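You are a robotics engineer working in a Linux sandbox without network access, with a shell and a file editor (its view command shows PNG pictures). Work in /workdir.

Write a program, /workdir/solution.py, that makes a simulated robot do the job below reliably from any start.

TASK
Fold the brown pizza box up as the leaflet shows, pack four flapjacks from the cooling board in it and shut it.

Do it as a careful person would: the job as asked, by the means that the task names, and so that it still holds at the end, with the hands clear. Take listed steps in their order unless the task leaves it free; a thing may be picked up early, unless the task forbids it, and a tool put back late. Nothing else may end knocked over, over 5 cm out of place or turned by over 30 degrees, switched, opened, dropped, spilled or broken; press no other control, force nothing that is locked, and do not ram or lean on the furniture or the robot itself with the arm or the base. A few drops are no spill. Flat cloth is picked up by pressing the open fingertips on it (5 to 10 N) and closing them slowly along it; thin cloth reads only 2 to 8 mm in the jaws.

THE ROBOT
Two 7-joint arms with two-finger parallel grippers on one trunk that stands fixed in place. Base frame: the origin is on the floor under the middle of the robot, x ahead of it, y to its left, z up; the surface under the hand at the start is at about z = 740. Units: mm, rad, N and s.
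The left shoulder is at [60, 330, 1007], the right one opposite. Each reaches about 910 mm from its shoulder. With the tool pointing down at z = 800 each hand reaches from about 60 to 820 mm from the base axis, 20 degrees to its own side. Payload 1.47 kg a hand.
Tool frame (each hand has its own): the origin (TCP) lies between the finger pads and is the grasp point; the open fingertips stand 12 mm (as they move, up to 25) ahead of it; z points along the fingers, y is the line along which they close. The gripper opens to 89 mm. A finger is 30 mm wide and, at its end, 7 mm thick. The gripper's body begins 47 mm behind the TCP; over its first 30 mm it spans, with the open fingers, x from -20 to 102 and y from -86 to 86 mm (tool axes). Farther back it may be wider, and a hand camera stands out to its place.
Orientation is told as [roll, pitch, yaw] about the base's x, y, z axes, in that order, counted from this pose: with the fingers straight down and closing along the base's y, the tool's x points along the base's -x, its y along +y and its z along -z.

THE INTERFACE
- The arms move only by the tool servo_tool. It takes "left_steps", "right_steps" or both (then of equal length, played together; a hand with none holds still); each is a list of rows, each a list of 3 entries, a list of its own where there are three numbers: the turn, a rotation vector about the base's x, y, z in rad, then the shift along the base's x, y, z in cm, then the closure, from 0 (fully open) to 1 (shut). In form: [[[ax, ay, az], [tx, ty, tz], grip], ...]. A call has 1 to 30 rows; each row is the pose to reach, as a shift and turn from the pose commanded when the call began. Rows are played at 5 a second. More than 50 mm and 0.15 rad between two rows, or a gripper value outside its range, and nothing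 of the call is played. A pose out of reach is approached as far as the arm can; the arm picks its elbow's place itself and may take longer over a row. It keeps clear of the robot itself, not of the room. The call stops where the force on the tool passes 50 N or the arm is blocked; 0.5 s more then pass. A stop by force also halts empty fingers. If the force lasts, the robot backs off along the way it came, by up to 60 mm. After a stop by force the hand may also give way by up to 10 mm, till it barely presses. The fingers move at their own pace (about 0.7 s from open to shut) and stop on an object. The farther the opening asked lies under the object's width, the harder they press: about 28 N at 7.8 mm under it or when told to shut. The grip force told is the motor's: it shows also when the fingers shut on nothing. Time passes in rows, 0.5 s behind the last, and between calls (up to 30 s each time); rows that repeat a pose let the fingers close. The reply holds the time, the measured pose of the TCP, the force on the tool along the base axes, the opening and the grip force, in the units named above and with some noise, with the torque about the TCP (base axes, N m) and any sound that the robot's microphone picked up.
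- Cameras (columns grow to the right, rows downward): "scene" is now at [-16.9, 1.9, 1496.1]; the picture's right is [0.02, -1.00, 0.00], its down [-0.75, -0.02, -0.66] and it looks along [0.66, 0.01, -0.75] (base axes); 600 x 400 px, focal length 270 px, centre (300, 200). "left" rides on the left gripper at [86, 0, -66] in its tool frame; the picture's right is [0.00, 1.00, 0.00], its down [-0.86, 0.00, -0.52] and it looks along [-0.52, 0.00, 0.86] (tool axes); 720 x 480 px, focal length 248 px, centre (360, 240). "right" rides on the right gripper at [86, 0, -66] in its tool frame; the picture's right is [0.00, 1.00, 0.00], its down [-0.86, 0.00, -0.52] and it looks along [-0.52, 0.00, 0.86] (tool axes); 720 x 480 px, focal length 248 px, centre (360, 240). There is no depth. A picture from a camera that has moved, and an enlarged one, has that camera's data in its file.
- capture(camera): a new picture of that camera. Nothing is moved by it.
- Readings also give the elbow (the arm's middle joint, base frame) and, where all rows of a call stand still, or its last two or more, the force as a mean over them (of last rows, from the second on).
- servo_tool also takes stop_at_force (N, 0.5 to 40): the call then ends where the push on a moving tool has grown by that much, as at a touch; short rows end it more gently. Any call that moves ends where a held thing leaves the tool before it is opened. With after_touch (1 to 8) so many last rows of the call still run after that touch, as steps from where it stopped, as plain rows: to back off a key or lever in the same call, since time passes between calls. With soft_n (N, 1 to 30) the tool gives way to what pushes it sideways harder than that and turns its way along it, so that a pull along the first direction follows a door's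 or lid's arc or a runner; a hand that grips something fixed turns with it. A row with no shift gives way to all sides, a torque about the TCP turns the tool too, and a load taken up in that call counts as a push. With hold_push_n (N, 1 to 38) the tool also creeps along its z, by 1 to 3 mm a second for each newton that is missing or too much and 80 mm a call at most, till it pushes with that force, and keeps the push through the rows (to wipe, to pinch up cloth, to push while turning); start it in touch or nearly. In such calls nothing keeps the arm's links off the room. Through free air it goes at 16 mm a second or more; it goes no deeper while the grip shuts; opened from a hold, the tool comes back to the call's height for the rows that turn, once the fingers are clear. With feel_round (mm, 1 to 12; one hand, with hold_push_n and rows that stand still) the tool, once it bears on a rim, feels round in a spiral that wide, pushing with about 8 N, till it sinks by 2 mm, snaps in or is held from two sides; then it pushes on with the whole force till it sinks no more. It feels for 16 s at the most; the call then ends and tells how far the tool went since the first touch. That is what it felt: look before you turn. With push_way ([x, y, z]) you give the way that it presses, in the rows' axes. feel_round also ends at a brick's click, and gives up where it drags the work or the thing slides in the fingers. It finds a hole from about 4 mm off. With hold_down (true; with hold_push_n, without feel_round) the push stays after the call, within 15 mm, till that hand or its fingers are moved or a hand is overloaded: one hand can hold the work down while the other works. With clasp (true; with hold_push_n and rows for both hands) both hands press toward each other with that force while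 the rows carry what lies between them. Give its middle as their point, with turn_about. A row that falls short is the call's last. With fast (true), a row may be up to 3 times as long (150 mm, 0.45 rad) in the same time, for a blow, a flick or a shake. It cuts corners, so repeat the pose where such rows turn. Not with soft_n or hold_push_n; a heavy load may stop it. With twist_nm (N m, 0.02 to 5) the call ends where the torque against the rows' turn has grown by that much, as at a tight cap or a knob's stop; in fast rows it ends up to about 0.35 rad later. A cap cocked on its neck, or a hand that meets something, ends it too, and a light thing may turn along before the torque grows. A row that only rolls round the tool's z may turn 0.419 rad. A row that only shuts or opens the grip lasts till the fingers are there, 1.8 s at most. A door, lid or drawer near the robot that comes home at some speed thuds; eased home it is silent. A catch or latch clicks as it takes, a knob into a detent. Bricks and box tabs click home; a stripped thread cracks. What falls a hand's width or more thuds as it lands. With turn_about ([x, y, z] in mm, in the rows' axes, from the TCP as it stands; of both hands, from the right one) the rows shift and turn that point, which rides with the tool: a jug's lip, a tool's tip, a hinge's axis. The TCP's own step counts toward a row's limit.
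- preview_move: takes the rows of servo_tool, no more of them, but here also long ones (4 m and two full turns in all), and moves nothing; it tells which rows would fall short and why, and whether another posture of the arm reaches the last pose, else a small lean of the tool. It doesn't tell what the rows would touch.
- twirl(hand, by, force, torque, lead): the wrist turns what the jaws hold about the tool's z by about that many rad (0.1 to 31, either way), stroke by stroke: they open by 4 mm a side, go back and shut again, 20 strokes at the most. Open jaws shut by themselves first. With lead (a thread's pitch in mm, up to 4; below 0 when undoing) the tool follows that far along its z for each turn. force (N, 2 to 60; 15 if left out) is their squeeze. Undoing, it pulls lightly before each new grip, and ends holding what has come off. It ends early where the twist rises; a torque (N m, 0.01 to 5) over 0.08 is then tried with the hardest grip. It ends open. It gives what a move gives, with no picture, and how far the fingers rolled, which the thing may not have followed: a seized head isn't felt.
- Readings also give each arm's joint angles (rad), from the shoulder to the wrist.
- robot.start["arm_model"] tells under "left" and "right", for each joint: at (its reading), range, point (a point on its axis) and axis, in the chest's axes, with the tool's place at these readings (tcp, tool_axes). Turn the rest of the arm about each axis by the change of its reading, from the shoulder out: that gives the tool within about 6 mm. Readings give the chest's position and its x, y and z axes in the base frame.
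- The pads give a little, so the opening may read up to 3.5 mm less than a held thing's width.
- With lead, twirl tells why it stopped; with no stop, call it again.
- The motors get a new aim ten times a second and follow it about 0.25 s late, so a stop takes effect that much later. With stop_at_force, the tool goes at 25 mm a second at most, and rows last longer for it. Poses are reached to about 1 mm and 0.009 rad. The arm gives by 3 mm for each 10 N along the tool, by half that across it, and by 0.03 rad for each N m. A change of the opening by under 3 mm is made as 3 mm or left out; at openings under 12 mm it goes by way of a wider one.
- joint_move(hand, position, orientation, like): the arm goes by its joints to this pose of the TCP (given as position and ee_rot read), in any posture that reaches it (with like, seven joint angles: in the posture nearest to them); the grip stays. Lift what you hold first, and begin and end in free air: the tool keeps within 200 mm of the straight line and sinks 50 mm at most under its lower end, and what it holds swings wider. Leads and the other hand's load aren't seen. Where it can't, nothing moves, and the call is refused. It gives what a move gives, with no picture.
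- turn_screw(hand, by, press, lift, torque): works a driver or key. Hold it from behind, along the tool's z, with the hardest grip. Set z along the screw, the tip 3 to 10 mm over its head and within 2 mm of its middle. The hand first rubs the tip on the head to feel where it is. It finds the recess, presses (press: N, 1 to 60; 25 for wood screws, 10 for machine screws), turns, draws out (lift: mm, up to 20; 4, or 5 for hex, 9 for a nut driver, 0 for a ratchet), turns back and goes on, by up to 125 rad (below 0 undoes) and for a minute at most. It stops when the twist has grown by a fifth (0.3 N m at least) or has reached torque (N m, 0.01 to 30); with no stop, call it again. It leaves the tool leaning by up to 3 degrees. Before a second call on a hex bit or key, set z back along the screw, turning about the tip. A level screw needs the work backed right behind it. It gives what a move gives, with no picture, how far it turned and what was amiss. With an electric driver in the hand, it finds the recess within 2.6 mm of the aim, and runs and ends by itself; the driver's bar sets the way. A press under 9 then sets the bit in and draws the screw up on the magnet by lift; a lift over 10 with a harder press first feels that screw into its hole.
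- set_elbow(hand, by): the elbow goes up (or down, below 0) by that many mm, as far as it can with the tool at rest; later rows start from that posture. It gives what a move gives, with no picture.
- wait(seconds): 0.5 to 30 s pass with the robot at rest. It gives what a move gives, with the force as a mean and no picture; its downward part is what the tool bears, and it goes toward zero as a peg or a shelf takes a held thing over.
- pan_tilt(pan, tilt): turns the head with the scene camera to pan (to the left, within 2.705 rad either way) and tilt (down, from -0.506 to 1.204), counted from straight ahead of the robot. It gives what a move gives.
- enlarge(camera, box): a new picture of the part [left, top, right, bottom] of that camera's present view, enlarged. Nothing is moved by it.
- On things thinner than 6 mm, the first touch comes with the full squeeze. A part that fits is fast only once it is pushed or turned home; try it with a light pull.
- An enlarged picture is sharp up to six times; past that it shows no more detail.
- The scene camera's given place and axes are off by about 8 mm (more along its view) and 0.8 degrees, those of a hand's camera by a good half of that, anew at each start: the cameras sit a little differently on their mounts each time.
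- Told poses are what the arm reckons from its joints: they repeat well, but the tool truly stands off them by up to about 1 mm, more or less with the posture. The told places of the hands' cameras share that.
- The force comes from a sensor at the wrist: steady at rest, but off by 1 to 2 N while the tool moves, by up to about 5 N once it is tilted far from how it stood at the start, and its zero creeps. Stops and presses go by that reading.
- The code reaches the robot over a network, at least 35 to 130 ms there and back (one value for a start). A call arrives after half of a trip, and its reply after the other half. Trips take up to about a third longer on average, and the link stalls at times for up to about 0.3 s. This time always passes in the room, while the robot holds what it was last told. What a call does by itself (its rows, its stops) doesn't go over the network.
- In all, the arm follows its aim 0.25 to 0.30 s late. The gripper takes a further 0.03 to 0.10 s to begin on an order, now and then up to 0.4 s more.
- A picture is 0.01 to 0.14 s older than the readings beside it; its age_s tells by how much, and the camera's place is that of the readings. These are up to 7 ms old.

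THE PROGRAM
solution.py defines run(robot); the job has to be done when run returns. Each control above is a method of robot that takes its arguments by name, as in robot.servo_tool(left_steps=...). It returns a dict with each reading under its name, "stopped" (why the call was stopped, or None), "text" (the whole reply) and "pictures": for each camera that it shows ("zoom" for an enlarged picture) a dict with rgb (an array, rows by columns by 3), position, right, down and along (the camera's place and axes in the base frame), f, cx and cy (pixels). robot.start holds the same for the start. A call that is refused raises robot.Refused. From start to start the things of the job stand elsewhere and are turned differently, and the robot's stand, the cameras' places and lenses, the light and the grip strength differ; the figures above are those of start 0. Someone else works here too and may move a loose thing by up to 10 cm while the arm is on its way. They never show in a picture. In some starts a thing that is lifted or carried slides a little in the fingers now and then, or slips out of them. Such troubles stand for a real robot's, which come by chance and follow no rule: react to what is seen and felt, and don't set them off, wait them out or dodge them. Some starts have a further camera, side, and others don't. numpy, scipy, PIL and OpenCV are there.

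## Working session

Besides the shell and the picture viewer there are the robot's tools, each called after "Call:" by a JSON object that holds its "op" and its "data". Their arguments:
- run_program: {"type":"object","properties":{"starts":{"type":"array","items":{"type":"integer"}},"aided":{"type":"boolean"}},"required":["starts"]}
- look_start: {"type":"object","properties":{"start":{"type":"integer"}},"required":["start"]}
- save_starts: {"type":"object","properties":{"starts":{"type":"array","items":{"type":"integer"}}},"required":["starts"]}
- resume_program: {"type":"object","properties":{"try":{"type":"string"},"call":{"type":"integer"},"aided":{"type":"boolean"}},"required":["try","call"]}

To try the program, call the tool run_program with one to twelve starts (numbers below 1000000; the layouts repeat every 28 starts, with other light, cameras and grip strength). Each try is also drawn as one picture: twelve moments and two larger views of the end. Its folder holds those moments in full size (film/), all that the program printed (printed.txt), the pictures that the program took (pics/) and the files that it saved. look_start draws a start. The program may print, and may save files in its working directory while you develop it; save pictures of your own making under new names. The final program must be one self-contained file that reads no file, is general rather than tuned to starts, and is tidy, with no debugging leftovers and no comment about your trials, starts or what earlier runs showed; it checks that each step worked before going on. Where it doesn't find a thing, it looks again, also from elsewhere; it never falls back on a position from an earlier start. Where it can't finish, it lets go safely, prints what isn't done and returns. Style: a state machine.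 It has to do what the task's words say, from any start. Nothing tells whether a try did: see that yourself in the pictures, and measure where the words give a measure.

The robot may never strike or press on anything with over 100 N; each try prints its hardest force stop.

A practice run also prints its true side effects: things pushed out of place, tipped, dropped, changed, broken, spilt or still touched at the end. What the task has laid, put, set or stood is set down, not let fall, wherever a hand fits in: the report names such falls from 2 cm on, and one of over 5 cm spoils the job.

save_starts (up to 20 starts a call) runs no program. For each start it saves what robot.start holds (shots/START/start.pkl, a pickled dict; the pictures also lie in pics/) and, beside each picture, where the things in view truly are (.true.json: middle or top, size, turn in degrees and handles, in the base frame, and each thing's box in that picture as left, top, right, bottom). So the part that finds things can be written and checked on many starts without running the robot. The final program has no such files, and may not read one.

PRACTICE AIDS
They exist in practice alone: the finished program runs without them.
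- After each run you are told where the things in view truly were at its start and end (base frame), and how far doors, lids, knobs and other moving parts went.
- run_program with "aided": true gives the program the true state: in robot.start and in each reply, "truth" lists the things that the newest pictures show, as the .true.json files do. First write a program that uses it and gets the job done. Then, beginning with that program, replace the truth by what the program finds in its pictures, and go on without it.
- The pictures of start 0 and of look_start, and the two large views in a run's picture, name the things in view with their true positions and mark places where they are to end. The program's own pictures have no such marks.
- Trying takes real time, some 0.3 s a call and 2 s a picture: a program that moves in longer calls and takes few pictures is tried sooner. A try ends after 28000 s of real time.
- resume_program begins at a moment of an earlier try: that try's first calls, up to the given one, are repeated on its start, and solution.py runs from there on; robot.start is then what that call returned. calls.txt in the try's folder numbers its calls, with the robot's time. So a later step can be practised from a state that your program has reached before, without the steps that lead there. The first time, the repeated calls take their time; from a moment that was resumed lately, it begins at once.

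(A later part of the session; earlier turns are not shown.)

```bash
cd /workdir && sed -n 1,345p src/e_job.py
```

```text
# ---------------------------------------------------------------- the job

State = Enum('State', 'SURVEY ALIGN SIDES EARS FRONT RAISE_LID LID_FLAPS PACK SHUT RECOVER DONE')

WORK = {
    State.SURVEY: 'finding the flat box',
    State.SIDES: 'folding the sides up',
    State.EARS: 'folding the ears in',
    State.FRONT: 'rolling the front wall over',
    State.RAISE_LID: 'raising the back wall and lid',
    State.LID_FLAPS: "folding the lid's wings and flap",
    State.PACK: 'packing the four flapjacks',
    State.SHUT: 'shutting the box',
}
TRIES = 5
FLAPJACKS = 4
ONE_FLAPJACK = 500      # places that it covers on the tray's floor
FOLDS = {
    State.SIDES: ('far side', 'near side'),
    State.EARS: EARS,
    State.FRONT: ('front wall', 'wall top', 'inner wall'),
    State.RAISE_LID: ('back wall', 'lid'),
    State.LID_FLAPS: ('back wall', 'far wing', 'near wing', 'flap'),
    State.PACK: ('back wall', 'lid'),
    State.SHUT: ('back wall', 'lid'),
}


class Job:
    def __init__(self, robot):
        self.robot = robot
        self.arms = Arms(robot)
        self.left, self.right = self.arms.hands
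        self.head = Camera(0.8, 8)
        self.box = self.place = Box()
        self.room = None
        self.folded, self.loose, self.packed = set(), [], 0
        self.pending = State.SURVEY

    def run(self):
        steps = {State.SURVEY: self.survey, State.ALIGN: self.align, State.SIDES: self.fold_sides,
                 State.EARS: self.fold_ears, State.FRONT: self.fold_front, State.RAISE_LID: self.raise_lid,
                 State.LID_FLAPS: self.fold_lid_flaps, State.PACK: self.pack, State.SHUT: self.shut,
                 State.RECOVER: self.recover}
        state, failures = State.SURVEY, Counter()
        while state is not State.DONE:
            if state in WORK:
                self.pending = state
            try:
                state = steps[state]()
            except (Trouble, self.robot.Refused) as trouble:
                print(f'While {WORK[self.pending]}: {trouble}.')
                failures[self.pending] += 1
                if failures[self.pending] > TRIES + FLAPJACKS * (self.pending is State.PACK):
                    return self.give_up()
                state = State.RECOVER
        print('The box is folded, packed and shut.')

    def give_up(self):
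        self.clear_hands()
        print('Not done:', '; '.join(text for state, text in WORK.items() if state.value >= self.pending.value))

    def clear_hands(self):
        for action in Hand.let_go, Hand.park:
            for hand in self.right, self.left:
                try:
                    action(hand)
                except (Trouble, self.robot.Refused) as trouble:
                    print(f'While drawing the {hand.name} hand back: {trouble}.')

    def recover(self):
        """Let go, and take the work up again from how things are now."""
        self.clear_hands()
        if self.pending is State.SURVEY:
            return State.SURVEY
        self.review()
        return self.pending if self.is_shut() else State.ALIGN

    # ---- looking

    def view(self, camera, picture):
        return View(camera, picture, self.room.edge if self.room else 0)

    def see(self, hand):
        return self.view(hand.camera, self.robot.capture(camera=hand.name)['pictures'][hand.name])

    def overview(self):
        return self.view(self.head, self.robot.capture(camera='scene')['pictures']['scene'])

    def close_up(self, overview, points):
        """The part of the head camera's view that holds these points, enlarged."""
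        pixels = overview.project(points)
        corners = np.clip([pixels.min(0) - 12, pixels.max(0) + 12], 0, overview.shape[::-1])
        return self.view(self.head, self.robot.enlarge(camera='scene', box=corners.ravel().tolist())['pictures']['zoom'])

    def over(self, hand, point, facing, height):
        """A pose from which the hand's camera has this point in its clear view."""
        tip = vec(*point[:2], TABLE + height) + way(facing) * (0.38 * height - 60)
        tip[0] = min(tip[0], self.room.edge + 220, 600)
        tip[1] = hand.side * max(hand.side * tip[1], -200)
        return hand.pointing(tip, facing, width=OPEN)

    def locate(self, *hands):
        """Find the box anew with the cameras of these hands, from where they are."""
        views = [self.see(hand) for hand in hands]
        box, outlines = fit(views, self.box, [name for name in ('back wall', 'lid') if 2 < self.box[name] < 80])
        if not agree(outlines):
            raise Trouble('the box is not where it was')
        self.box = box
        return views

    def review(self):
        """With all three cameras, find the box afresh and see how the folds of the present step stand."""
        folds = [name for name in FOLDS[self.pending] if name not in self.folded]
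        overview = self.overview()
        box = find_again(overview, self.box, folds)
        views = [self.close_up(overview, box.corners())]
        for hand in self.right, self.left:
            hand.go(self.over(hand, box.world((0, 40, 0)), 90 * hand.side, 230))
            views.append(self.see(hand))
            hand.go(hand.parked)
        for _ in range(2):
            box = fit_folds(views, fit(views, box)[0], folds)
        box, outlines = fit(views, box)
        if not agree(outlines):
            raise Trouble('the box is not found')
        self.box, self.room = box, Room(overview, box)

    def assume(self, angle, *names):
        self.box = self.box.changed(**dict.fromkeys(names, angle))

    def hover(self, hand, spot, facing, height=130):
        hand.go(*hand.via(hand.at(self.box, (*spot, height), facing, width=OPEN), 75), slack=30)

    def check(self, hand, least, *names):
        """Make sure with this hand's camera that the named folds stand at this angle or more."""
        seen = fit_folds([self.see(hand)], self.box, names)
        for name in names:
            if seen[name] < least:
                self.box = seen
                raise Trouble(f'the {name} stands at only {seen[name]:.0f} degrees')
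        self.folded.update(names)

    def is_shut(self):
        return self.box['back wall'] > 80 and self.box['back wall'] + self.box['lid'] > 172

    def in_place(self, along_x, along_y, turn):
        return (abs(self.box['x'] - self.place['x']) < along_x and abs(self.box['y'] - self.place['y']) < along_y
                and abs(wrap(self.box['yaw'] - WORK_YAW)) < turn)

    def survey(self):
        """Find the blank and the free table round it, and learn from the blank how the cameras sit."""
        for hand in self.arms.hands:
            hand.take_posture()
        self.arms.read(self.robot.pan_tilt(pan=0.0, tilt=0.85))
        overview = self.overview()
        self.box, _ = fit([overview], search(overview, self.box, range(0, 360, 4))[0])
        self.room = Room(overview, self.box)
        views = [overview, self.close_up(overview, self.box.corners())]
        middle = self.box.world((0, 60, 0))
        for hand in self.right, self.left:
            for facing, aside, height in (90, 150, 190), (90, -50, 110), (0, -20, 260), (0, 90, 120):
                hand.go(self.over(hand, middle + vec(0, aside * hand.side, 0), facing * hand.side, height))
                views.append(self.see(hand))
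            hand.go(hand.parked)
        cameras = [self.head, self.left.camera, self.right.camera]
        self.box, outlines = fit(views, self.box, cameras=cameras, reaches=(40, 25, 12, 6, 3))
        if not all(agree([outline]) for outline in outlines[1:]):
            raise Trouble('the views of the blank do not agree')
        for camera in cameras:
            camera.settle_colours(views, self.box)
        self.room = Room(overview, self.box)
        self.pending = State.SIDES
        return State.ALIGN

    # ---- moving the box to its place

    def align(self):
        """Slide the flat blank, or drag the finished tray, to where both arms can work on it."""
        tray = self.pending.value > State.FRONT.value
        for strokes in range(20):
            route = plan_route(self.room, self.box, -60 if tray else -90)
            self.place = route[-1]
            if self.in_place(9, 15, 4) or self.folded and not strokes and self.in_place(14, 22, 6):
                return self.pending
            (self.drag if tray else self.slide)([self.box] + route)
        raise Trouble('the box does not come to its place')

    def on_front_wall(self, place, height=30, width=0.0, tilt=0):
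        """The left hand astride the front wall, with the tray tipped forward by this angle."""
        point = vec(0, -78, 0) + about((1, 0, 0), tilt) @ vec(0, 5, height)
        return self.left.at(place, point, FAR, FRONT, tilt, width)

    def pinch_front(self):
        """Take the tray by its front wall with the left hand, while the right one looks on."""
        left = self.left
        self.hover(self.right, (0, 200), BACK, 200)
        left.go(*left.via(self.on_front_wall(self.box, 120, OPEN), 85))
        self.locate(*self.arms.hands)
        left.go(self.on_front_wall(self.box, 70, 36), self.on_front_wall(self.box, 30, 36), step=25)
        left.go(self.on_front_wall(self.box), dwell=4)
        if not 6 < left.pose.width < 13:
            raise Trouble('the left fingers miss the front wall')

    def release_front(self):
        self.left.go(self.left.aim.opened(30), dwell=2)
        self.left.lift_off(60)

    def drag(self, route):
        self.pinch_front()
        self.right.park()
        self.left.go(*[self.on_front_wall(place) for place in route[2:]], step=20, turn=5, dwell=2)
        self.box = route[-1]
        self.release_front()
        self.hover(self.right, (0, 200), BACK, 200)
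        self.locate(self.right)

    def slide(self, route):
        """Slide the blank under both hands along as much of the route as one stroke allows."""
        while not (spots := press_spots(self.arms, self.room, route)):
            route = route[:-1]
            if len(route) < 2:
                raise Trouble('there is no place on the blank for both hands')

        def pressing(hand, place, height):
            facing = 90 * hand.side + place['yaw'] - (route[0]['yaw'] + route[-1]['yaw']) / 2
            spot = place.world(spots[self.arms.hands.index(hand)] + UP * (CARD + 15 * sin(10) + height))
            return hand.pointing(spot - 15 * way(facing), facing, 10 * way(facing))

        hands = self.arms.hands
        self.arms.go({hand: hand.via(pressing(hand, self.box, 70), 90) for hand in hands})
        self.locate(*hands)
        if np.linalg.norm(self.box.world((0, 60, 0)) - route[0].world((0, 60, 0))) > 15:
            return
        self.arms.go({hand: [pressing(hand, self.box, 6)] for hand in hands})
        heights = {}
        for hand in hands:
            if not hand.go(pressing(hand, self.box, -6), step=2, stop_at_force=3):
                raise Trouble('a hand misses the blank')
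            heights[hand] = hand.pose.tip()[2] - pressing(hand, self.box, 0).tip()[2] - 5
        self.arms.go({hand: [pressing(hand, self.box, heights[hand])] for hand in hands}, dwell=1)
        for leg in np.array_split(route[1:], math.ceil(len(route) / 5)):
            for hand in hands:
                heights[hand] -= np.clip((19 - hand.force[2]) / 3.3, -2, 2)
            self.arms.go({hand: [pressing(hand, step, heights[hand]) for step in leg] for hand in hands}, step=20)
            self.box = fit([self.see(hand) for hand in hands], leg[-1])[0]
            if np.linalg.norm(self.box.corners() - leg[-1].corners(), axis=1).max() > 22:
                break
        self.arms.go({hand: [pressing(hand, leg[-1], 8), pressing(hand, leg[-1], 90)] for hand in hands})
        self.locate(*hands)

    # ---- folding the tray

    def hold_down(self, hand, spot, width, force, pull=0, lean=20):
        """Press a flat panel onto the table, the hand leaning away from the other one."""
        if hand.holding:
            return
        facing = FRONT if hand is self.left else BACK

        def pose():
            return hand.at(self.box, (*spot, CARD + 3 + 15 * sin(lean)), facing, facing, lean, width)

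        hand.go(*hand.via(hand.above(pose(), 75), 85))
        self.locate(*self.arms.hands)
        if not self.in_place(20, 40, 8):
            raise Trouble('the box has left its place')
        hand.go(hand.above(pose(), 50), pose(), step=25)
        hand.hold(force, pull)

    def fold_up(self, name, offset, facing, peak, seconds, width=OPEN):
        """Fold a panel up with the right hand, so far over that it springs back to where it should be."""
        hand, crease = self.right, Crease(self.right, self.box, name, offset, facing)
        length, radius = crease.length, crease.length - 10
        crease.prise()
        hand.go(crease.pose(length + 2, 22), crease.pose(length + 5, 15), crease.pose(length + 5, 2), step=10)
        hand.go(crease.pose(length - 6, 2, 8), *[crease.arc(a, length - 8, 15) for a in np.linspace(15, 56, 6)], step=14)
        hand.go(crease.pose(13, radius - 4, 10, (OPEN + width) / 2),
                *[crease.on_face(angle, radius, width) for angle in np.linspace(90, peak, 6)], step=8, dwell=2)
        for _ in range(2):
            short = crease.on_face(peak, radius, width).tcp - hand.pose.tcp
            hand.go(hand.aim.shifted(short), dwell=2)
        hand.go(hand.aim, dwell=5 * seconds)
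        hand.go(*[crease.on_face(a, r, width) for a, r in ((peak - 18, radius), (100, radius + 4), (75, radius + 6))],
                crease.pose(25, 75, width=width), step=15)

    def fold_sides(self):
        for which, sign in SIDES.items():
            name = f'{which} side'
            if name in self.folded:
                continue
            if self.left.holding:
                self.left.lift_off()
            self.hover(self.right, (0, 70), BACK)
            self.hold_down(self.left, (-15 * sign, -50), 50, 37, 4 * sign * self.box.axes[:, 0])
            self.locate(self.right)
            self.fold_up(name, (0, 35), BACK, 152, 6)
            self.assume(87, name)
            self.assume(-15, f'{which} front ear', f'{which} back ear')
            self.hover(self.right, (75 * sign, 70), BACK)
            self.check(self.right, 70, name)
        return State.EARS

    def fold_ear(self, hand, sign, end, peak):
        """Sweep a closed finger round the ear's crease."""
        def pose(angle, z=9):
            along, face = vec(-sin(angle), cos(angle)), vec(cos(angle), sin(angle))
            x, y = vec(82, 73) + 40 * along + face * (13.5 * abs(face[0]) + 15 * abs(face[1]) + 1.5)
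            return hand.at(self.box, (sign * x, end * y, z), BACK * end)

        hand.go(*hand.via(pose(-55), 75))
        hand.go(*[pose(angle) for angle in np.linspace(-30, peak, 12)], step=16, dwell=22)
        hand.go(*[pose(angle) for angle in (peak - 20, peak - 40, 100, 80, 60)], pose(60, 85), step=25)

    def fold_ears(self):
        for end, sign, peak, hand, holder, spot in (('back', 1, 166, self.right, self.left, (-15, -50)),
                                                    ('front', -1, 152, self.left, self.right, (0, 30))):
            names = {name: SIDES[name.split()[0]] for name in EARS if end in name and name not in self.folded}
            if not names:
                continue
            if hand.holding:
                hand.lift_off(60)
            self.hover(hand, (0, 110 * sign), BACK * sign)
            self.hold_down(holder, spot, 50, 30, lean=25 - 5 * sign)
            self.locate(hand)
            for side in names.values():
                self.fold_ear(hand, side, sign, peak)
            self.assume(88 + 4 * sign, *names)
            self.assume(83, 'far side', 'near side')
            self.hover(hand, (0, 80 * sign), BACK * sign)
            self.check(hand, 55, *names)
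        return State.FRONT

    def raise_front(self):
        """Lift the long front panel by its edge, lightly enough that only the crease at the base gives."""
        hand, crease = self.left, Crease(self.left, self.box, 'front wall', (0, 0), FAR)
        crease.length = length = 101
        u = crease.lean_on_edge(5, 0)

        def arc(angle, lean=3, deeper=0):
            radius = u - deeper - min(1.5, angle / 12)
            return crease.pose(radius * cos(angle) + 1.5 * sin(angle), 1 + u * sin(angle), lean)

        hand.go(*[arc(angle) for angle in (4, 8, 12, 15, 15, 11, 7, 4)], arc(3, deeper=-2), arc(2, deeper=-4),
                crease.pose(length + 3, 4), crease.pose(length + 3, 1), crease.pose(u, 1), step=8)
        hand.go(*[arc(a, 3 + min(a, 27), a / 6) for a in np.linspace(4, 70, 14)], step=14, dwell=6)
```

```bash
cd /workdir && sed -n 346,700p src/e_job.py
```

```text
        hand.go(crease.pose(85, 75, 30), crease.pose(length + 12, 70, 30), step=20)
        self.box = fit_folds([self.see(hand)], self.box.changed(**{'front wall': 30}), ['front wall'])
        if self.box['front wall'] < 15:
            raise Trouble('the front wall stays flat')
        self.assume(30, 'front wall')

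    def roll_front(self):
        """Stand the front wall up, back it with one finger and roll the inner wall over with the other."""
        hand = self.left

        def pose(point, lean, width=0.0):
            return hand.at(self.box, (0, *point), FAR, FRONT, lean, width, BACK)

        def raising(angle, radius):
            return pose(vec(-76.5 - radius * cos(angle) - 7 * sin(angle), 1.5 + radius * sin(angle) - 7 * cos(angle)), 50)

        def rolling(slope):
            along, face = vec(cos(slope), sin(slope)), vec(-sin(slope), cos(slope))
            hinge, radius = (vec(-76.5, 49.6), 30) if slope >= 0 else (vec(-69.6, 49.6), np.interp(slope, [-60, 0], [36, 23]))
            point = hinge + radius * along + 1.5 * face
            span = point - vec(np.interp(slope, [-80, -50], [-79, -83]), np.interp(slope, [-70, 20], [16, 35]))
            lean = min(50, heading(span))
            return pose(point + face * max(0, 7 * sin(slope - lean)), lean, np.linalg.norm(span))

        if self.box['wall top'] < 25:
            hand.go(pose((-195, 60), 45), pose((-185, 24), 50), raising(20, 85))
            hand.go(*[raising(angle, np.interp(angle, [50, 80], [85, 78])) for angle in range(30, 91, 10)], step=14)
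            hand.go(*[rolling(slope) for slope in (90, 75, 60, 45)], step=6, turn=4.5, dwell=1)
        else:
            hand.go(*hand.via(rolling(45).shifted(self.box.axes @ vec(0, -65, 0)), 110))
            hand.go(rolling(45), step=8)
        hand.go(*[rolling(slope) for slope in (30, 15, *range(0, -81, -10))], step=3, turn=3, dwell=1)
        for height in 16, 22, 25:
            hand.go(pose((-73, height), 0), step=5, dwell=5)
            if hand.pose.width < 11.5:
                return
        raise Trouble('the inner wall does not roll over')

    def latch(self):
        """Press the wall top down while the pinch lets the tabs find their slots."""
        left, right = self.left, self.right
        right.lift_off(70)
        right.go(*[right.at(self.box, point, BACK, NEAR, 40) for point in ((70, 20, 100), (70, -73, 85), (66, -73, 63))])
        home = self.arms.clicks + 2
        for force in 10, 22, 32:
            right.press(force)
        for width in (14, 18, 0) * 3:
            if self.arms.clicks < home:
                left.go(left.aim.opened(width), dwell=3)
        left.go(left.aim.opened(30), dwell=2)
        right.lift_off(50)
        right.go(right.at(self.box, (70, 60, 120), BACK, NEAR, 20, OPEN))
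        left.lift_off(70)
        self.hover(left, (0, -220), FAR)

    def fold_front(self):
        left = self.left
        self.hover(left, (0, -140), FAR)
        self.hold_down(self.right, (0, 30), 50, 30, lean=30)
        self.locate(left)
        if self.box['front wall'] < 15:
            self.raise_front()
        self.roll_front()
        self.latch()
        self.assume(90, *FOLDS[State.FRONT], 'far side', 'near side', 'far front ear', 'near front ear')
        self.hover(self.right, (0, 20), BACK)
        self.locate(self.right)
        self.check(self.right, 78, 'front wall')
        self.pending = State.RAISE_LID
        return State.ALIGN

    # ---- folding the lid

    def behind(self, point, lean=55):
        """The right hand, shut and leaning back, with its fingertips at this (y, z)."""
        return self.right.at(self.box, (0, *point), FAR, BACK, lean)

    def swing_lid(self, bend):
        """Hold the tray, get a finger under the lid, stand the back wall up and bend the lid forward by this angle."""
        left, right = self.left, self.right
        right.park()
        self.pinch_front()
        for which, sign in SIDES.items():
            if f'{which} back ear' not in self.folded:
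                self.fold_ear(right, sign, 1, 166)
                self.hover(right, (0, 200), BACK, 200)
                self.folded.add(f'{which} back ear')
        end = 143 if self.box['flap'] > 30 else 183
        slope = self.box['back wall']
        reach = lid_point(slope, 0, end)[0]
        self.arms.go({left: [self.on_front_wall(self.box, tilt=12 if slope < 10 else 0)],
                      right: [self.behind((reach + 70, 150), 30), self.behind((reach + 45, 40))]}, turn=6)
        height = max(14, lid_point(slope - 10, 0, end)[1] - 10)
        right.go(self.behind((reach + 35, height)), self.behind((reach - 24, height)), step=20)

        def pushing(back, lid=0):
            return self.behind(lid_point(back, lid, np.interp(back, [20, 80], [end - 23, 122]), 8))

        start = max(20, slope)
        self.arms.go({left: [self.on_front_wall(self.box)], right: [pushing(start)]}, step=10, turn=3)
        right.go(*[pushing(back) for back in np.linspace(start, 90, 5)], pushing(90, bend / 2), pushing(90, bend),
                 step=22, dwell=10)
        right.go(pushing(90, 5), pushing(65, 5), pushing(40), self.behind(lid_point(33, 0, end + 60), 45), step=30)
        right.go(right.at(self.box, (0, 280, 260), BACK, width=OPEN))
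        self.assume(40, 'back wall')
        self.assume(bend / 3, 'lid')
        self.box = fit_folds([self.see(right)], self.box, ['back wall', 'lid'])
        if self.box['back wall'] < 25:
            self.folded -= {'far back ear', 'near back ear'}
            raise Trouble('the back wall does not stay up')
        self.assume(40, 'back wall')

    def raise_lid(self):
        """Crease the back wall up, then lay the lid back on the table, where its wings and flap can be folded."""
        right = self.right
        self.swing_lid(6)

        def pressing(back, radius):
            return self.behind(lid_point(back, 0, radius, -6), 30)

        right.go(*[pressing(*at) for at in ((65, 230), (60, 165), (45, 165), (30, 165), (15, 150), (1, 135))],
                 step=30, dwell=25)
        right.go(pressing(20, 150), pressing(40, 165), step=30)
        self.release_front()
        self.assume(8, 'back wall')
        self.assume(0, 'lid')
        return State.LID_FLAPS

    def hold_lid(self, spot, width, pull, lean=20):
        if self.left.holding:
            self.left.lift_off(60)
            self.assume(6, 'back wall')
        self.hover(self.right, (0, 260), BACK, 150)
        self.hold_down(self.left, spot, width, 37, self.box.axes @ pull, lean)
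        self.assume(0, 'back wall', 'lid')
        self.locate(self.right)

    def fold_lid_flaps(self):
        for which, sign in SIDES.items():
            name = f'{which} wing'
            if name not in self.folded:
                self.hold_lid((-15 * sign, 152), 50, vec(4 * sign, 0, 0))
                self.fold_up(name, (0, 222), BACK, 165, 6)
                self.assume(96, name)
                self.hover(self.right, (70 * sign, 260), BACK)
                self.check(self.right, 80, name)
        if 'flap' not in self.folded:
            self.hold_lid((20, 170), 0, vec(0, 4, 0), 25)
            self.fold_up('flap', (-25, 0), FAR, 120, 5, 45)
            self.assume(68, 'flap')
            self.hover(self.right, (0, 290), FAR)
            self.check(self.right, 50, 'flap')
        if self.left.holding:
            self.left.lift_off(90)
            self.assume(6, 'back wall')
        self.prop_lid()
        return State.PACK

    def prop_lid(self):
        """Leave the lid half raised and creased, ready to be shut."""
        if self.box['back wall'] < 25:
            self.swing_lid(27)
            self.release_front()

    # ---- packing

    def on_box(self, jack):
        x, y, _ = self.box.local(jack.world((0, 0, 0)))
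        return abs(x) < 90 and -85 < y < 320

    def look_into_tray(self):
        """Find the box anew, and return the places in it that flapjacks cover."""
        self.hover(self.left, (0, -10), FRONT)
        view, = self.locate(self.left)
        return covered_floor(view, self.box)

    def outside(self, view, height=BOARD_HEIGHT):
        return [jack for jack in find_flapjacks(view, height) if jack['x'] > self.room.edge and not self.on_box(jack)]

    def find_loose(self):
        """Look for the flapjacks outside the box: with the head, then from two places with the left hand."""
        left, found = self.left, []
        left.park()
        middle = vec(self.room.edge + 250, self.box['y'] + 280, TABLE)
        for facing in None, 90, -90:
            if facing is None:
                view = self.close_up(self.overview(), middle + vec((-250, 280, 0), (280, -400, 0), (-250, -400, 0)))
            else:
                left.go(self.over(left, middle, facing, 260))
                view = self.see(left)
            found += [jack for jack in self.outside(view) if all(jack.distance(other) > 35 for other in found)]
            if len(found) + self.packed >= FLAPJACKS:
                break
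        if not found:
            raise Trouble('no more flapjacks are found')
        return found

    def follow(self, jack):
        """Update what is known of the loose flapjacks from the left hand's view; returns the one nearest to this."""
        seen = self.outside(self.see(self.left), jack['z'])
        self.loose = seen + [known for known in self.loose if all(known.distance(other) > 30 for other in [jack, *seen])]
        return min(seen, key=jack.distance, default=None)

    def approach(self, grasp):
        """Bring the open fingers over the flapjack; returns where it is then seen, or None if it lies otherwise."""
        left, jack, crowding = self.left, grasp.jack, grasp.crowding(self.loose)
        left.go(*left.via(left.within_reach(grasp.over(jack, 85)), 100))
        for height, period, shift, turn in (85, 180, 14, 20), (34, 90, 5, 8):
            left.go(left.within_reach(grasp.over(jack, height)), step=20)
            seen = self.follow(jack)
            if not seen or seen.distance(jack) > shift or abs(wrap(seen['yaw'] - jack['yaw'], period)) > turn:
                return None
            if grasp.crowding(self.loose) > crowding + 0.6:
                return None
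            jack = seen.changed(yaw=jack['yaw'] + wrap(seen['yaw'] - jack['yaw'], period))
        return jack

    def take(self, grasp, jack):
        """Feel for what the flapjack lies on, grip it gently just over that and lift it; returns whether it comes."""
        left = self.left
        left.go(grasp.over(jack, 24), grasp.over(jack, -jack['z'] - 4), step=2.5, stop_at_force=3)
        ground = left.pose.tip()[2] - grasp.over(jack, 0).tip()[2] + jack['z']
        self.loose = [other for other in self.loose if other.distance(jack) > 30]
        if abs(ground - jack['z']) < 5:
            left.go(left.aim._replace(tcp=left.pose.tcp + 3 * UP))
            left.grip_gently(grasp.span)
        if not left.loaded:
            left.go(left.aim.opened(grasp.span + 16), dwell=2)
            self.loose.append(jack.changed(z=0.0 if ground < 5 else BOARD_HEIGHT))
        left.go(left.within_reach(left.aim.shifted(UP * 28)), step=10)
        return left.loaded

    def pick(self):
        """Take up the loose flapjack that is best to take next, and return the grasp."""
        failed = []
        for _ in range(12):
            self.loose = self.loose or self.find_loose()
            grasp = min((Grasp(self.left, jack, quarter) for jack in self.loose for quarter in range(4)),
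                        key=lambda option: option.cost(self.loose, failed))
            if grasp.lean == math.inf:
                raise Trouble('no flapjack is within reach')
            if jack := self.approach(grasp):
                if self.take(grasp, jack):
                    return grasp
                failed.append(grasp)
        raise Trouble('the fingers do not get hold of a flapjack')

    def put(self, grasp, spot):
        """Carry the flapjack low over the table to the front of the tray, then over its wall, and set it down.

        Returns how high over the tray's floor it came to rest.
        """
        left, (x, y) = self.left, spot

        def pose(x, y, height):
            return left.at(self.box, (x, y, height + 1 + 15 * sin(grasp.lean)), FRONT, BACK, grasp.lean, left.aim.width)

        gate = pose(x, -135, 38)
        corner = gate.shifted(vec(0, max(0, left.aim.tcp[1] - gate.tcp[1]), 0))
        corner = corner.shifted(vec(np.clip(left.aim.tcp[0] - gate.tcp[0], 0, 80), 0, 0))
        left.go(corner, gate, step=35)
        seen, outlines = fit([self.close_up(self.overview(), self.box.corners())], self.box)
        if not agree(outlines) or np.linalg.norm(seen.world((0, 0, 0)) - self.box.world((0, 0, 0))) > 10:
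            raise Trouble('the box is not where it was')
        if left.grip < 0.5:
            raise Trouble('the flapjack has slipped out')
        left.go(pose(x, -115, 64), step=35)
        for share in 1, 0.6, 0.2:
            left.go(pose(share * x, share * y, 64), step=35)
            if not left.go(pose(share * x, share * y, 14), step=5, stop_at_force=3):
                left.go(pose(share * x, share * y, CARD - 4), step=1.5, stop_at_force=3)
            height = left.pose.tip()[2] - pose(x, y, CARD).tip()[2]
            if height < 30:
                left.loaded = False
                left.go(left.aim.opened(grasp.span + 6), dwell=2)
                left.draw_back(60)
                return height
        raise Trouble('the flapjack does not go into the tray')

    def pack(self):
        self.right.park()
        covered, self.loose = self.look_into_tray(), []
        self.packed = max(self.packed, round(len(covered) / ONE_FLAPJACK))
        while self.packed < FLAPJACKS:
            grasp = self.pick()
            stacked = self.put(grasp, free_spot(covered, grasp.span)) > 12
            before, covered = covered, self.look_into_tray()
            if len(covered) - len(before) < ONE_FLAPJACK / 4 and not stacked:
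                raise Trouble('the flapjack does not show in the tray')
            self.packed += 1
        return State.SHUT

    # ---- shutting

    def straddling(self, point, lean):
        """The right hand, open, with its outer pad at this (y, z) behind the back wall."""
        return self.right.at(self.box, (0, *point), FAR, BACK, lean, OPEN, BACK)

    def closing(self, lid):
        """The right hand backing the back wall with one finger while the other holds the lid at this angle."""
        pad = vec(79.5, 38)
        clear = (pad - lid_point(90, 0, 0)) @ vec(cos(lid), sin(lid)) - CARD / 2
        return self.straddling(pad, math.degrees(math.acos(clear / OPEN)) - lid)

    def guiding(self, point):
        """The left hand, shut and leaning forward, with the back of its fingertips at this (y, z)."""
        return self.left.at(self.box, (0, point[0] - 7 * cos(55), point[1] - 7 * sin(55)), FAR, FRONT, 55)

    def close_lid(self):
        """Bring the lid down with the right hand while the left stops the tray and guides the flap in."""
        left, right = self.left, self.right
        self.prop_lid()
        self.hover(left, (0, -60), FRONT, 150)
        self.locate(left)
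        stop = [self.guiding((-90, 42)), self.guiding((-79, 42))]
        left.go(self.guiding((-110, 90)), *stop, step=25)
        right.go(*right.via(self.straddling((290, 60), 55), 150), self.straddling((230, 45), 65))
        right.go(self.straddling((79.5, 38), 65), self.closing(68), step=15, turn=4, dwell=1)
        left.go(self.guiding((-105, 50)), self.guiding(flap_point(68, 65, 33, 14)), step=15)
        left.go(*[self.guiding(flap_point(68, flap, 33)) for flap in (70, 80, 90, 100, 108)], step=6, dwell=1)
        for lid, flap, radius in (73, 103, 26), (79, 99, 15):
            self.arms.go({left: [self.guiding(flap_point(lid, flap, radius))], right: [self.closing(lid)]},
                         step=5, turn=2.3, dwell=1)
        left.go(self.guiding((-95, 66)), *stop, step=15)
        right.go(self.closing(93), turn=2, dwell=20)
        right.go(*[right.aim.shifted(self.box.axes @ by) for by in ((0, 10, 10), (0, 30, 100))], step=10)
        left.go(self.guiding((-115, 60)), self.guiding((-130, 130)), step=25)
        self.assume(90, 'back wall', 'lid', 'flap')

    def shut(self):
        if not self.is_shut():
            self.close_lid()
            for hand in self.arms.hands:
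                hand.park()
            self.review()
        if not self.is_shut():
            raise Trouble('the lid springs open again')
        return State.DONE


def run(robot):
    Job(robot).run()
```

```bash
cd /workdir && ls runs/072_start1/ && grep -n "While\|slipped\|held thing" runs/072_start1/log.txt | cut -c1-220; wc -l runs/072_start1/log.txt runs/072_start1/trace.txt; cat dev/harness.py | head -80; cat dev/r4.py
```

```text
calls.txt
film
film.png
log.txt
meta.json
pics
printed.txt
snaps.json
solution.py
trace.txt
2:While finding the flat box: the views of the blank do not agree.
22:While folding the sides up: the near side stands at only 46 degrees.
90:   ! 483 staged/pack/put stopped in row 8 (left hand): the held thing left the tool; the commanded pose is now the measured one
91:While packing the four flapjacks: the flapjack has slipped out.
  103 runs/072_start1/log.txt
  499 runs/072_start1/trace.txt
  602 total

# ================= dev harness
import builtins, pickle, json, base64, traceback, time, zlib
np.set_printoptions(precision=1, suppress=True, linewidth=200)
_LOG = open('log.txt', 'w'); _TR = open('trace.txt', 'w')
def print(*a): builtins.print(*a, file=_LOG, flush=True); builtins.print(*a, file=_TR, flush=True)
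def short(n): return n.replace('brown pizza box', '').strip().replace('right', 'near').replace('left', 'far').replace('lid wing', 'wing').replace('lid flap', 'flap') or 'box'
class Spy:
    def __init__(s, robot, n=0):
        s.r = robot; s.start = robot.start; s.n = n; s.Refused = robot.Refused; s.t = robot.start.get('time_s', 0); s.parts = {}; s.jacks = []; s.fresh = {}; s.meta = []
    def __getattr__(s, name):
        f = getattr(s.r, name)
        def call(**kw):
            r = f(**kw); s.n += 1; s.t = r.get('time_s', s.t)
            j = s.__dict__.get('job')
            where = [x.name for x in traceback.extract_stack()[:-1] if x.name not in ('go', 'play', 'call', 'run', 'logged', '<listcomp>', '<module>', '_run_code', '_run_module_code', 'run_path', '_run_module_as_main')][-3:]
            if r.get('truth') is not None and r.get('pictures'):
                s.fresh = {short(t['name']): t for t in r['truth'] if t['name'] != 'flapjack'}; s.parts.update(s.fresh)
                s.jacks = [t for t in r['truth'] if t['name'] == 'flapjack']
            if r.get('pictures') and name in ('capture', 'enlarge'):
                s.meta.append(dict(n=s.n, cam=kw['camera'], kind=list(r['pictures'])[0], truth=r.get('truth'), box=dict(j.box.values), state=str(getattr(j, 'state', '')), where=where,
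                                   mounts={k: c.mount.tolist() for k, c in (('scene', j.head), ('left', j.left.camera), ('right', j.right.camera))}))
                json.dump(s.meta, open('meta.json', 'w'), default=float)
            elif 'left_position' in r:
                out = [f'  {s.n} t={s.t:.0f}', '/'.join(where)]
                for h in ('left', 'right'):
                    p = Pose.from_reading(*[r[f'{h}_{k}'] for k in ('position', 'ee_rot', 'width')])
                    out += [h[0].upper() + ('*' if f'{h}_steps' in kw else ' '), j.box.local(p.tip()), 'w%.1f g%.0f' % (p.width, r[h + '_grip_force']), 'F', vec(*r[h + '_force']) @ j.box.axes]
                    if f'{h}_steps' in kw:
                        J = s.start.get('arm_model', {}).get(h, {}).get('range')
                        if J is not None: out += ['lim%s%d:%.2f' % (h[0], k + 1, min(a - q[0], q[1] - a)) for k, (q, a) in enumerate(zip(J, r[h + '_joint angles'])) if min(a - q[0], q[1] - a) < 0.12]
                builtins.print(*out, file=_TR, flush=True)
            x = ' | '.join(l for l in r['text'].split('\n') if l.startswith(('heard', 'stopped')) or 'out of reach' in l or 'click' in l or 'thud' in l)
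            if x and 'changed by' not in x: print('   !', s.n, '/'.join(where), x[:230])
            return r
        return call
    def vs(s, box, tag=''):
        t = s.fresh.get('box'); out = [f'#{s.n} t={s.t:.0f}', tag, '(%.0f %.0f %.1f)' % (box['x'], box['y'], box['yaw'] % 360)]
        if t: out.append('err (%.1f %.1f %.1f) tilt %s' % (box['x'] - t['centre'][0], box['y'] - t['centre'][1], wrap(box['yaw'] - t['yaw']), t['tilt']))
        out += ['%s %.0f/%.0f' % (''.join(w[0] for w in k.split()[:-1]) + k.split()[-1], box[k], v['now']) for k, v in s.fresh.items() if 'now' in v and (abs(v['now'] - box[k]) > 2.5)]
        print(*out)
SNAPS = {}
def snapshot(job, spy, tag):
    d = dict(n=spy.n, box=job.box.values, cams=[dict(c.__dict__) for c in (job.head, job.left.camera, job.right.camera)],
             room=job.room and dict(edge=job.room.edge, distance=np.round(job.room.distance).astype(np.int16)), aims=[tuple(h.aim) for h in job.arms.hands], place=job.place.values, pending=job.pending.name, holding=[h.holding for h in job.arms.hands],
             extra={k: v for k, v in job.__dict__.items() if isinstance(v, (int, float, str, Counter, set))})
    SNAPS[tag] = (spy.n, base64.b64encode(zlib.compress(pickle.dumps(d))).decode())
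    json.dump(SNAPS, open('snaps.json', 'w'))
def restore(job, spy, blob):
    d = pickle.loads(zlib.decompress(base64.b64decode(blob)))
    spy.n = d['n']; job.box = Box(**d['box']); job.__dict__.update(d['extra'])
    for c, v in zip((job.head, job.left.camera, job.right.camera), d['cams']): c.__dict__.update(v)
    job.room = Room.__new__(Room); job.room.edge = d['room']['edge']; job.room.distance = d['room']['distance'].astype(np.float32)
    for h, a, k in zip(job.arms.hands, d['aims'], d['holding']): h.aim = Pose(*a); h.holding = k
    job.place = Box(**d['place']); job.pending = State[d['pending']]; job.troubles = 0
def watch(job, spy, *names):
    for name in names:
        def logged(*a, _f=getattr(job, name), _n=name, **k):
            try: return _f(*a, **k)
            finally: spy.vs(job.box, traceback.extract_stack()[-2].name + ':' + _n)
        setattr(job, name, logged)
def resumed(robot, n=None, **box):
    spy = Spy(robot); job = spy.job = Job(spy); restore(job, spy, SNAP[1])
    if n:
        spy.n = n
        for h in job.arms.hands: h.aim = h.pose
    job.box = job.box.changed(**box)
    return spy, job
def angles(spy, cam, tag, *names):
    spy.capture(camera=cam); t = spy.fresh.get('box', {})
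    print('     ', tag, {n: v['now'] for n, v in spy.fresh.items() if 'now' in v and (not names or n in names)}, t.get('centre'), t.get('yaw'), t.get('tilt'))
SNAP = None
def run(robot):
    spy = Spy(robot); job = spy.job = Job(spy)
    watch(job, spy, 'locate', 'review')
    def ff(views, box, names, *a, _f=fit_folds, **k):
        r = _f(views, box, names, *a, **k)
        if traceback.extract_stack()[-2].name not in ('review', 'find_again', '<listcomp>'): print(f'#{spy.n}', traceback.extract_stack()[-2].name, *['%s %.0f/%s' % (n, r[n], spy.fresh.get(n, {}).get('now')) for n in names])
        return r
    globals()['fit_folds'] = ff
    for name in ('survey', 'align', 'fold_sides', 'fold_ears', 'fold_front', 'raise_lid', 'fold_lid_flaps', 'pack', 'shut', 'recover'):
        def staged(_f=getattr(job, name), _n=name):
            job.state = _n; spy.wait(seconds=0.5); tag = _n
            while tag in SNAPS: tag += ':'
            if job.room: snapshot(job, spy, tag)
            print('==', tag, spy.n, 't=%.0f' % spy.t)
            if _n == 'recover':
                job.troubles = getattr(job, 'troubles', 0) + 1
                if job.troubles > MAX_TROUBLES: raise SystemExit
            return _f()
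        setattr(job, name, staged)
    if FORCE:
        def checked(*a, _f=job.check):
            _f(*a); job.troubles = -1; job.clear_hands(); job.state = 'recover'; print('  forced review'); job.review()
        job.check = checked
    def looked(_f=job.look_into_tray):
        r = _f(); print('  cover %.2f' % (len(r) / ONE_FLAPJACK), 'true', [(job.box.local(t['centre']).round(), round(wrap(t['yaw'] - job.box['yaw'], 180)), t['tilt']) for t in spy.jacks if abs(job.box.local(t['centre'])).max() < 90]); return r
    job.look_into_tray = looked
    def outside(view, *a, _f=job.outside):
        r = _f(view, *a); T = [Flapjack(x=t['centre'][0], y=t['centre'][1], yaw=t['yaw']) for t in spy.jacks]
        errs = [(lambda t: '(%.0f %.0f %.0f)' % (j['x'] - t['x'], j['y'] - t['y'], wrap(j['yaw'] - t['yaw'], 180)))(min(T, key=j.distance)) for j in r] if T else len(r)
        print(f'  #{spy.n} jacks', *errs if T else [errs], 'of', len(T)); return r
    job.outside = outside
    def fit2(views, box, *a, _f=fit, **k):
        r = _f(views, box, *a, **k)
        if traceback.extract_stack()[-2].name in ('slide', 'put'): spy.vs(r[0], '  leg to %.0f %s/%s' % (box['yaw'] % 360, sum(o.matched for o in r[1]), sum(o.seen for o in r[1])))
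        return r
    globals()['fit'] = fit2
    try:
        if SNAP:
            restore(job, spy, SNAP[1]); first = getattr(job, SNAP[0]); job.survey = first
            pending = job.pending
            def start(): job.pending = pending; return first()
            job.survey = start
        job.run()
    except (Exception, SystemExit):
        print(traceback.format_exc()[-600:])
    job.overview(); spy.vs(job.box, 'end')
    print({k: v['now'] for k, v in spy.parts.items() if 'now' in v})
FORCE = False; MAX_TROUBLES = 3
```

```bash
cd /workdir && grep -h lim runs/072_*/trace.txt | cut -c1-200 | head -5; grep -c lim runs/072_*/trace.txt
```

```text
  65 t=103 staged/align/slide L* [139.  -42.6   5.2] w0.0 g22 F [-1.4 -3.1 12. ] liml7:0.08 R* [-142.6  166.2    4.4] w0.0 g22 F [ 5.1  5.3 15.9]
  201 t=295 staged/fold_sides/fold_up L  [-14.5 -51.1   7.8] w54.8 g12 F [-0.3  0.2 35.5] R* [62.2 36.  44.5] w88.9 g1 F [ 3.7  0.1 -2.4] limr7:0.09
  129 t=214 staged/fold_ears/fold_ear L* [126.8 -78.1   9. ] w0.0 g22 F [0.  0.  0.8] liml7:0.11 R  [ 0.6 32.   9.5] w53.2 g8 F [ 2.9 -1.7 31.8]
  151 t=266 staged/fold_front/latch L  [ -0.  -72.6  15.3] w9.2 g28 F [ 0.1 -0.2  0.3] R* [ 66.1 -73.4  63.4] w0.0 g22 F [0.5 0.4 0. ] limr7:-0.01
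  152 t=267 fold_front/latch/press L  [ -0.1 -72.4  15.3] w9.2 g27 F [-0.8 -1.3  0.2] R* [ 66.1 -72.6  55. ] w0.0 g22 F [2.1 2.9 9.9] limr7:-0.02
runs/072_start1/trace.txt:2
runs/072_start14/trace.txt:23
runs/072_start18/trace.txt:0
runs/072_start27/trace.txt:21
runs/072_start3/trace.txt:3
runs/072_start32/trace.txt:5
runs/072_start38/trace.txt:10
runs/072_start43/trace.txt:21
runs/072_start44/trace.txt:0
runs/072_start48/trace.txt:13
runs/072_start54/trace.txt:13
runs/072_start7/trace.txt:17
```

```bash
cd /workdir && cut -c1-200 runs/072_start1/log.txt | sed -n '1,30p;78,103p'; echo; grep -n " 4[6-9][0-9] t=" runs/072_start1/trace.txt | cut -c1-150 | sed 's/staged\///'
```

```text
== survey 1 t=1
While finding the flat box: the views of the blank do not agree.
== recover 25 t=46
== survey 30 t=52
== align 54 t=88
#57 t=92 slide:locate (609 -230 143.3) err (1.9 0.7 0.3) tilt 0
#64 t=100   leg to 143 [ 48 140]/[ 93 180] (577 -231 142.8) err (1.4 0.2 -0.2) tilt 0
#67 t=103   leg to 164 [ 41 140]/[ 76 142] (570 -233 160.6) err (0.1 -2.6 -0.4) tilt 0
#70 t=104 slide:locate (571 -229 160.7) err (2.0 0.7 -0.3) tilt 0
#73 t=107 slide:locate (570 -230 160.6) err (1.2 0.0 -0.4) tilt 0
#80 t=115   leg to 161 [ 59 101]/[ 81 158] (564 -230 160.6) err (1.1 0.3 -0.4) tilt 0
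#83 t=117   leg to 180 [57 80]/[ 68 100] (561 -231 176.6) err (1.4 -0.5 -0.4) tilt 0
#86 t=119   leg to 180 [55 82]/[ 61 107] (561 -210 177.5) err (0.9 -0.6 0.5) tilt 0
#89 t=121 slide:locate (560 -209 177.4) err (0.6 -2.6 0.4) tilt 0
== fold_sides 90 t=123
#94 t=127 hold_down:locate (559 -206 177.4) err (0.2 0.1 0.4) tilt 0
#98 t=133 fold_sides:locate (560 -210 177.5) err (-0.3 -2.8 0.5) tilt 0
#113 check far side 91/86.8
#118 t=171 hold_down:locate (556 -200 177.4) err (0.0 0.8 0.4) tilt 0
#122 t=176 fold_sides:locate (557 -204 177.4) err (-0.3 -3.2 0.4) tilt 0
#137 check near side 46/16.7
While folding the sides up: the near side stands at only 46 degrees.
== recover: 138 t=210
#152 t=236 recover:review (560 -196 179.2) err (0.2 0.0 0.2) tilt 0 nside 22/16 nbear -15/0 nfear -15/0
== align: 153 t=238
#156 t=243 slide:locate (560 -199 178.9) err (0.1 -2.6 -0.1) tilt 0 nfear -15/0
#163 t=250   leg to 179 [70 94]/[ 70 137] (554 -163 179.5) err (-0.0 -2.4 -0.5) tilt 0 nfear -15/0
#166 t=253   leg to 180 [89 91]/[ 76 133] (564 -111 180.2) err (0.5 -2.8 0.2) tilt 0 nfear -15/0
#169 t=254 slide:locate (563 -109 180.3) err (-0.1 -3.4 0.3) tilt 0 nfear -15/0
#172 t=257 slide:locate (563 -109 180.2) err (0.3 -3.1 0.2) tilt 0 nfear -15/0
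  #430 jacks (4 0 0) of 4
#438 t=767   leg to 179 [106 131]/[109 175] (560 -54 178.7) err (2.6 1.2 -0.3) tilt 0 wtop 90/83 iwall 90/96 bwall 35/41
#446 t=782 look_into_tray:locate (557 -55 178.6) err (0.5 0.1 -0.4) tilt 0 wtop 90/83 iwall 90/96 bwall 36/41 lid 13/8 nwing 96/99
  cover 2.08 true [(array([-30.,  34.,  12.]), 89, 0), (array([30., 36., 12.]), 89, 0)]
  #449 jacks (2 -1 0) (2 0 -1) of 4
  #451 jacks (2 -1 1) (3 0 1) of 4
#459 t=802   leg to 179 [118 130]/[115 172] (559 -54 178.6) err (2.4 1.2 -0.4) tilt 0 wtop 90/83 iwall 90/96 bwall 36/41
#467 t=816 look_into_tray:locate (558 -55 178.6) err (0.6 0.1 -0.4) tilt 0 wtop 90/83 iwall 90/96 bwall 35/41 lid 14/8 nwing 96/99
  cover 3.08 true [(array([-30.,  34.,  12.]), 89, 0), (array([30., 36., 12.]), 89, 0), (array([-30., -25.,  12.]), -90, 0)]
  #470 jacks (2 0 0) of 4
  #472 jacks (4 0 2) of 4
#480 t=837   leg to 179 [107 137]/[109 182] (560 -54 178.6) err (2.5 1.2 -0.4) tilt 0 wtop 90/83 iwall 90/96 bwall 35/41 nwing 96/99
   ! 483 staged/pack/put stopped in row 8 (left hand): the held thing left the tool; the commanded pose is now the measured one
While packing the four flapjacks: the flapjack has slipped out.
== recover:: 484 t=844
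#497 t=867 recover:review (557 -55 178.5) err (0.4 0.3 -0.5) tilt 0 wtop 90/83 nwing 96/99 lid 17/8 iwall 90/96
== align::: 498 t=870
== pack: 499 t=871
#503 t=878 look_into_tray:locate (558 -55 178.6) err (0.6 -0.0 -0.4) tilt 0 wtop 90/83 iwall 90/96 bwall 35/41 lid 15/8
  cover 4.06 true [(array([-30.,  34.,  12.]), 89, 0), (array([30., 36., 12.]), 89, 0), (array([-30., -25.,  12.]), -90, 0), (array([ 28., -27.,  12.]), -90, 0)]
== shut 504 t=880
#506 t=881 close_lid:locate (558 -55 178.4) err (1.0 0.5 -0.6) tilt 0 wtop 90/83 iwall 90/96 bwall 35/41 nwing 96/99
#529 t=936 shut:review (558 -53 178.3) err (-0.2 -0.6 0.3) tilt 0 lid 86/93 wtop 90/83 nwing 96/99 flap 90/86 iwall 90/96 nbear 92/89
The box is folded, packed and shut.
#530 t=936 end (558 -53 178.3) err (-0.2 -0.6 0.3) tilt 0
{'flap': 86.4, 'near wing': 98.7, 'lid': 93.3, 'far wing': 97.7, 'back wall': 87.4, 'near back ear': 89.4, 'far back ear': 89.4, 'far side': 89.4, 'near side': 89.7, 'far front ear': 89.6, 'front wall

426:  460 t=804 pack/put L* [ -29.9 -116.    66.4] w40.7 g4 F [-1.3 -0.6 -1.2] R  [176.7 419.6 297.1] w88.9 g0 F [ 0.4 -0.9 -0.7]
427:  461 t=806 pack/put L* [-30.  -28.2  66.1] w40.7 g5 F [-1.2 -0.3 -1.3] R  [177.2 420.3 297.2] w88.9 g0 F [ 0.4 -0.8 -1. ]
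428:  462 t=809 pack/put L* [-29.9 -27.9  16.5] w40.7 g4 F [-1.  -0.6 -1.3] R  [177.  419.8 297.3] w88.9 g0 F [ 0.3 -1.  -1.1]
429:  463 t=812 pack/put L* [-30.2 -27.3   6.3] w40.7 g5 F [-0.9 -0.6 -0.8] R  [177.  419.9 297.2] w88.9 g0 F [ 0.3 -0.9 -1.1]
430:  464 t=813 pack/put L* [-30.  -28.4   7.1] w48.4 g0 F [-1.3 -1.  -0.8] R  [177.  419.9 297.2] w88.9 g0 F [ 0.4 -0.9 -1.2]
431:  465 t=814 pack/put/draw_back L* [-30.  -20.8  66. ] w48.4 g0 F [-1.4 -0.7 -1.4] R  [177.  419.9 297.2] w88.9 g0 F [ 0.4 -1.  -1.2]
432:  466 t=816 looked/look_into_tray/hover L* [  0.7 -11.1 130.4] w88.4 g0 F [-1.4 -0.9 -1.2] R  [177.  419.8 297.3] w88.9 g0 F [ 0.4 -0.8 -1.3]
435:  468 t=820 pack/pick/approach L* [-213.5 -277.1   95.7] w58.3 g0 F [-1.  -0.7 -1. ] R  [176.8 419.7 297.2] w88.9 g0 F [ 0.3 -0.8 -1.3]
436:  469 t=821 pack/pick/approach L* [-213.6 -277.1   96.1] w58.3 g0 F [-1.3 -0.7 -1. ] R  [176.8 419.7 297.3] w88.9 g0 F [ 0.2 -0.8 -1.2]
438:  471 t=823 pack/pick/approach L* [-213.3 -278.2   45.3] w58.3 g0 F [-1.1 -1.  -0.8] R  [176.9 419.8 297.2] w88.9 g0 F [ 0.3 -0.9 -1. ]
440:  473 t=827 pack/pick/take L* [-214.2 -278.2   12. ] w58.3 g0 F [-1.4 -0.8 -0.6] R  [176.9 419.9 297.3] w88.9 g0 F [ 0.3 -0.9 -1.1]
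441:  474 t=828 pack/pick/take L* [-214.3 -278.6   15.4] w58.3 g0 F [-0.9 -0.5 -1. ] R  [176.9 419.9 297.2] w88.9 g0 F [ 0.3 -0.9 -1.1]
442:  475 t=830 pick/take/grip_gently L* [-214.4 -278.5   13.2] w46.4 g0 F [-1.2 -0.7 -1. ] R  [176.9 419.9 297.2] w88.9 g0 F [ 0.3 -1.  -1.1]
443:  476 t=831 pick/take/grip_gently L* [-214.5 -278.4   12.7] w40.7 g3 F [-1.1 -0.9 -0.2] R  [176.9 419.9 297.2] w88.9 g0 F [ 0.3 -0.9 -1. ]
444:  477 t=833 pack/pick/take L* [-214.3 -277.5   39.9] w40.7 g3 F [-0.5 -0.8 -1.5] R  [176.9 419.9 297.2] w88.9 g0 F [ 0.4 -0.9 -1.1]
445:  478 t=837 pack/put L* [  29.3 -135.6   39.9] w40.7 g3 F [-1.  -1.  -1.1] R  [176.9 419.8 297.3] w88.9 g0 F [ 0.9 -0.9 -0.6]
447:  481 t=838 pack/put L* [  28.9 -116.1   65. ] w40.7 g4 F [-1.2 -1.1 -2.1] R  [176.8 419.5 297.4] w88.9 g0 F [ 0.2 -1.4 -1. ]
448:  482 t=840 pack/put L* [ 29.  -28.6  66.3] w40.7 g3 F [-1.2 -0.8 -1.2] R  [176.9 419.7 297.3] w88.9 g0 F [ 0.8 -1.  -0.8]
449:  483 t=842 pack/put L* [ 29.8 -28.5  26.8] w39.6 g0 F [-1.1 -0.8 -1. ] R  [177.  419.8 297.4] w88.9 g0 F [ 0.7 -1.  -0.8]
452:  484 t=844 staged L  [ 29.7 -28.4  27. ] w39.6 g0 F [-1.2 -0.9 -0.7] R  [176.9 419.8 297.3] w88.9 g0 F [ 0.8 -1.  -0.8]
453:== recover:: 484 t=844
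454:  485 t=846 clear_hands/let_go/draw_back L* [ 30.  -24.7  71.5] w39.6 g0 F [-1.9 -1.1 -0.7] R  [176.9 419.8 297.3] w88.9 g0 F [ 0.8 -1.  -0.8]
455:  486 t=847 recover/clear_hands/park L  [ 30.1 -24.7  71.5] w39.6 g0 F [-1.2 -1.2 -1.1] R* [176.9 419.8 297.4] w88.9 g0 F [ 0.7 -1.  -0.8]
456:  487 t=848 clear_hands/park/take_posture L  [ 30.1 -24.7  71.5] w39.6 g0 F [-1.4 -1.2 -0.8] R  [176.9 419.8 297.3] w88.9 g0 F [ 0.9 -1.  -0.8]
457:  488 t=851 recover/clear_hands/park L* [ 201.3 -519.6  297.1] w88.9 g0 F [-1.1 -0.5 -0.5] R  [176.8 419.5 297.3] w88.9 g0 F [ 0.7 -1.  -1.5]
458:  489 t=852 clear_hands/park/take_posture L  [ 200.9 -520.   297. ] w88.9 g0 F [-0.9 -0.7 -1. ] R  [177.2 419.5 297.5] w88.9 g0 F [ 0.6 -1.  -1. ]
459:  492 t=856 recover/review L  [ 200.8 -520.   297.2] w88.9 g0 F [-0.9 -0.6 -0.8] R* [  2.1  61.5 229.8] w88.9 g0 F [ 0.1 -0.8 -0.5]
460:  494 t=859 recover/review L  [ 200.6 -519.6  297.5] w88.9 g0 F [-1.1 -1.  -0.7] R* [177.  419.2 297.1] w88.9 g0 F [ 0.5 -1.2 -1.4]
461:  495 t=863 recover/review L* [  3.    5.2 230. ] w88.9 g0 F [-1.2 -0.7 -0.9] R  [177.  419.2 297.2] w88.9 g0 F [ 0.4 -1.  -1.3]
462:  497 t=867 recover/review L* [ 200.2 -519.6  297.9] w88.9 g0 F [-1.5 -0.9 -0.8] R  [177.1 419.3 297.2] w88.9 g0 F [ 0.6 -0.7 -1.1]
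464:  498 t=870 staged L  [ 200.2 -519.4  297.9] w88.9 g0 F [-1.4 -1.1 -1. ] R  [176.8 419.5 297.2] w88.9 g0 F [ 0.7 -0.8 -1.1]
465:== align::: 498 t=870
466:  499 t=871 staged L  [ 200.2 -519.4  297.9] w88.9 g0 F [-1.2 -1.  -0.8] R  [176.8 419.5 297.2] w88.9 g0 F [ 0.7 -0.8 -1.1]
467:== pack: 499 t=871
```

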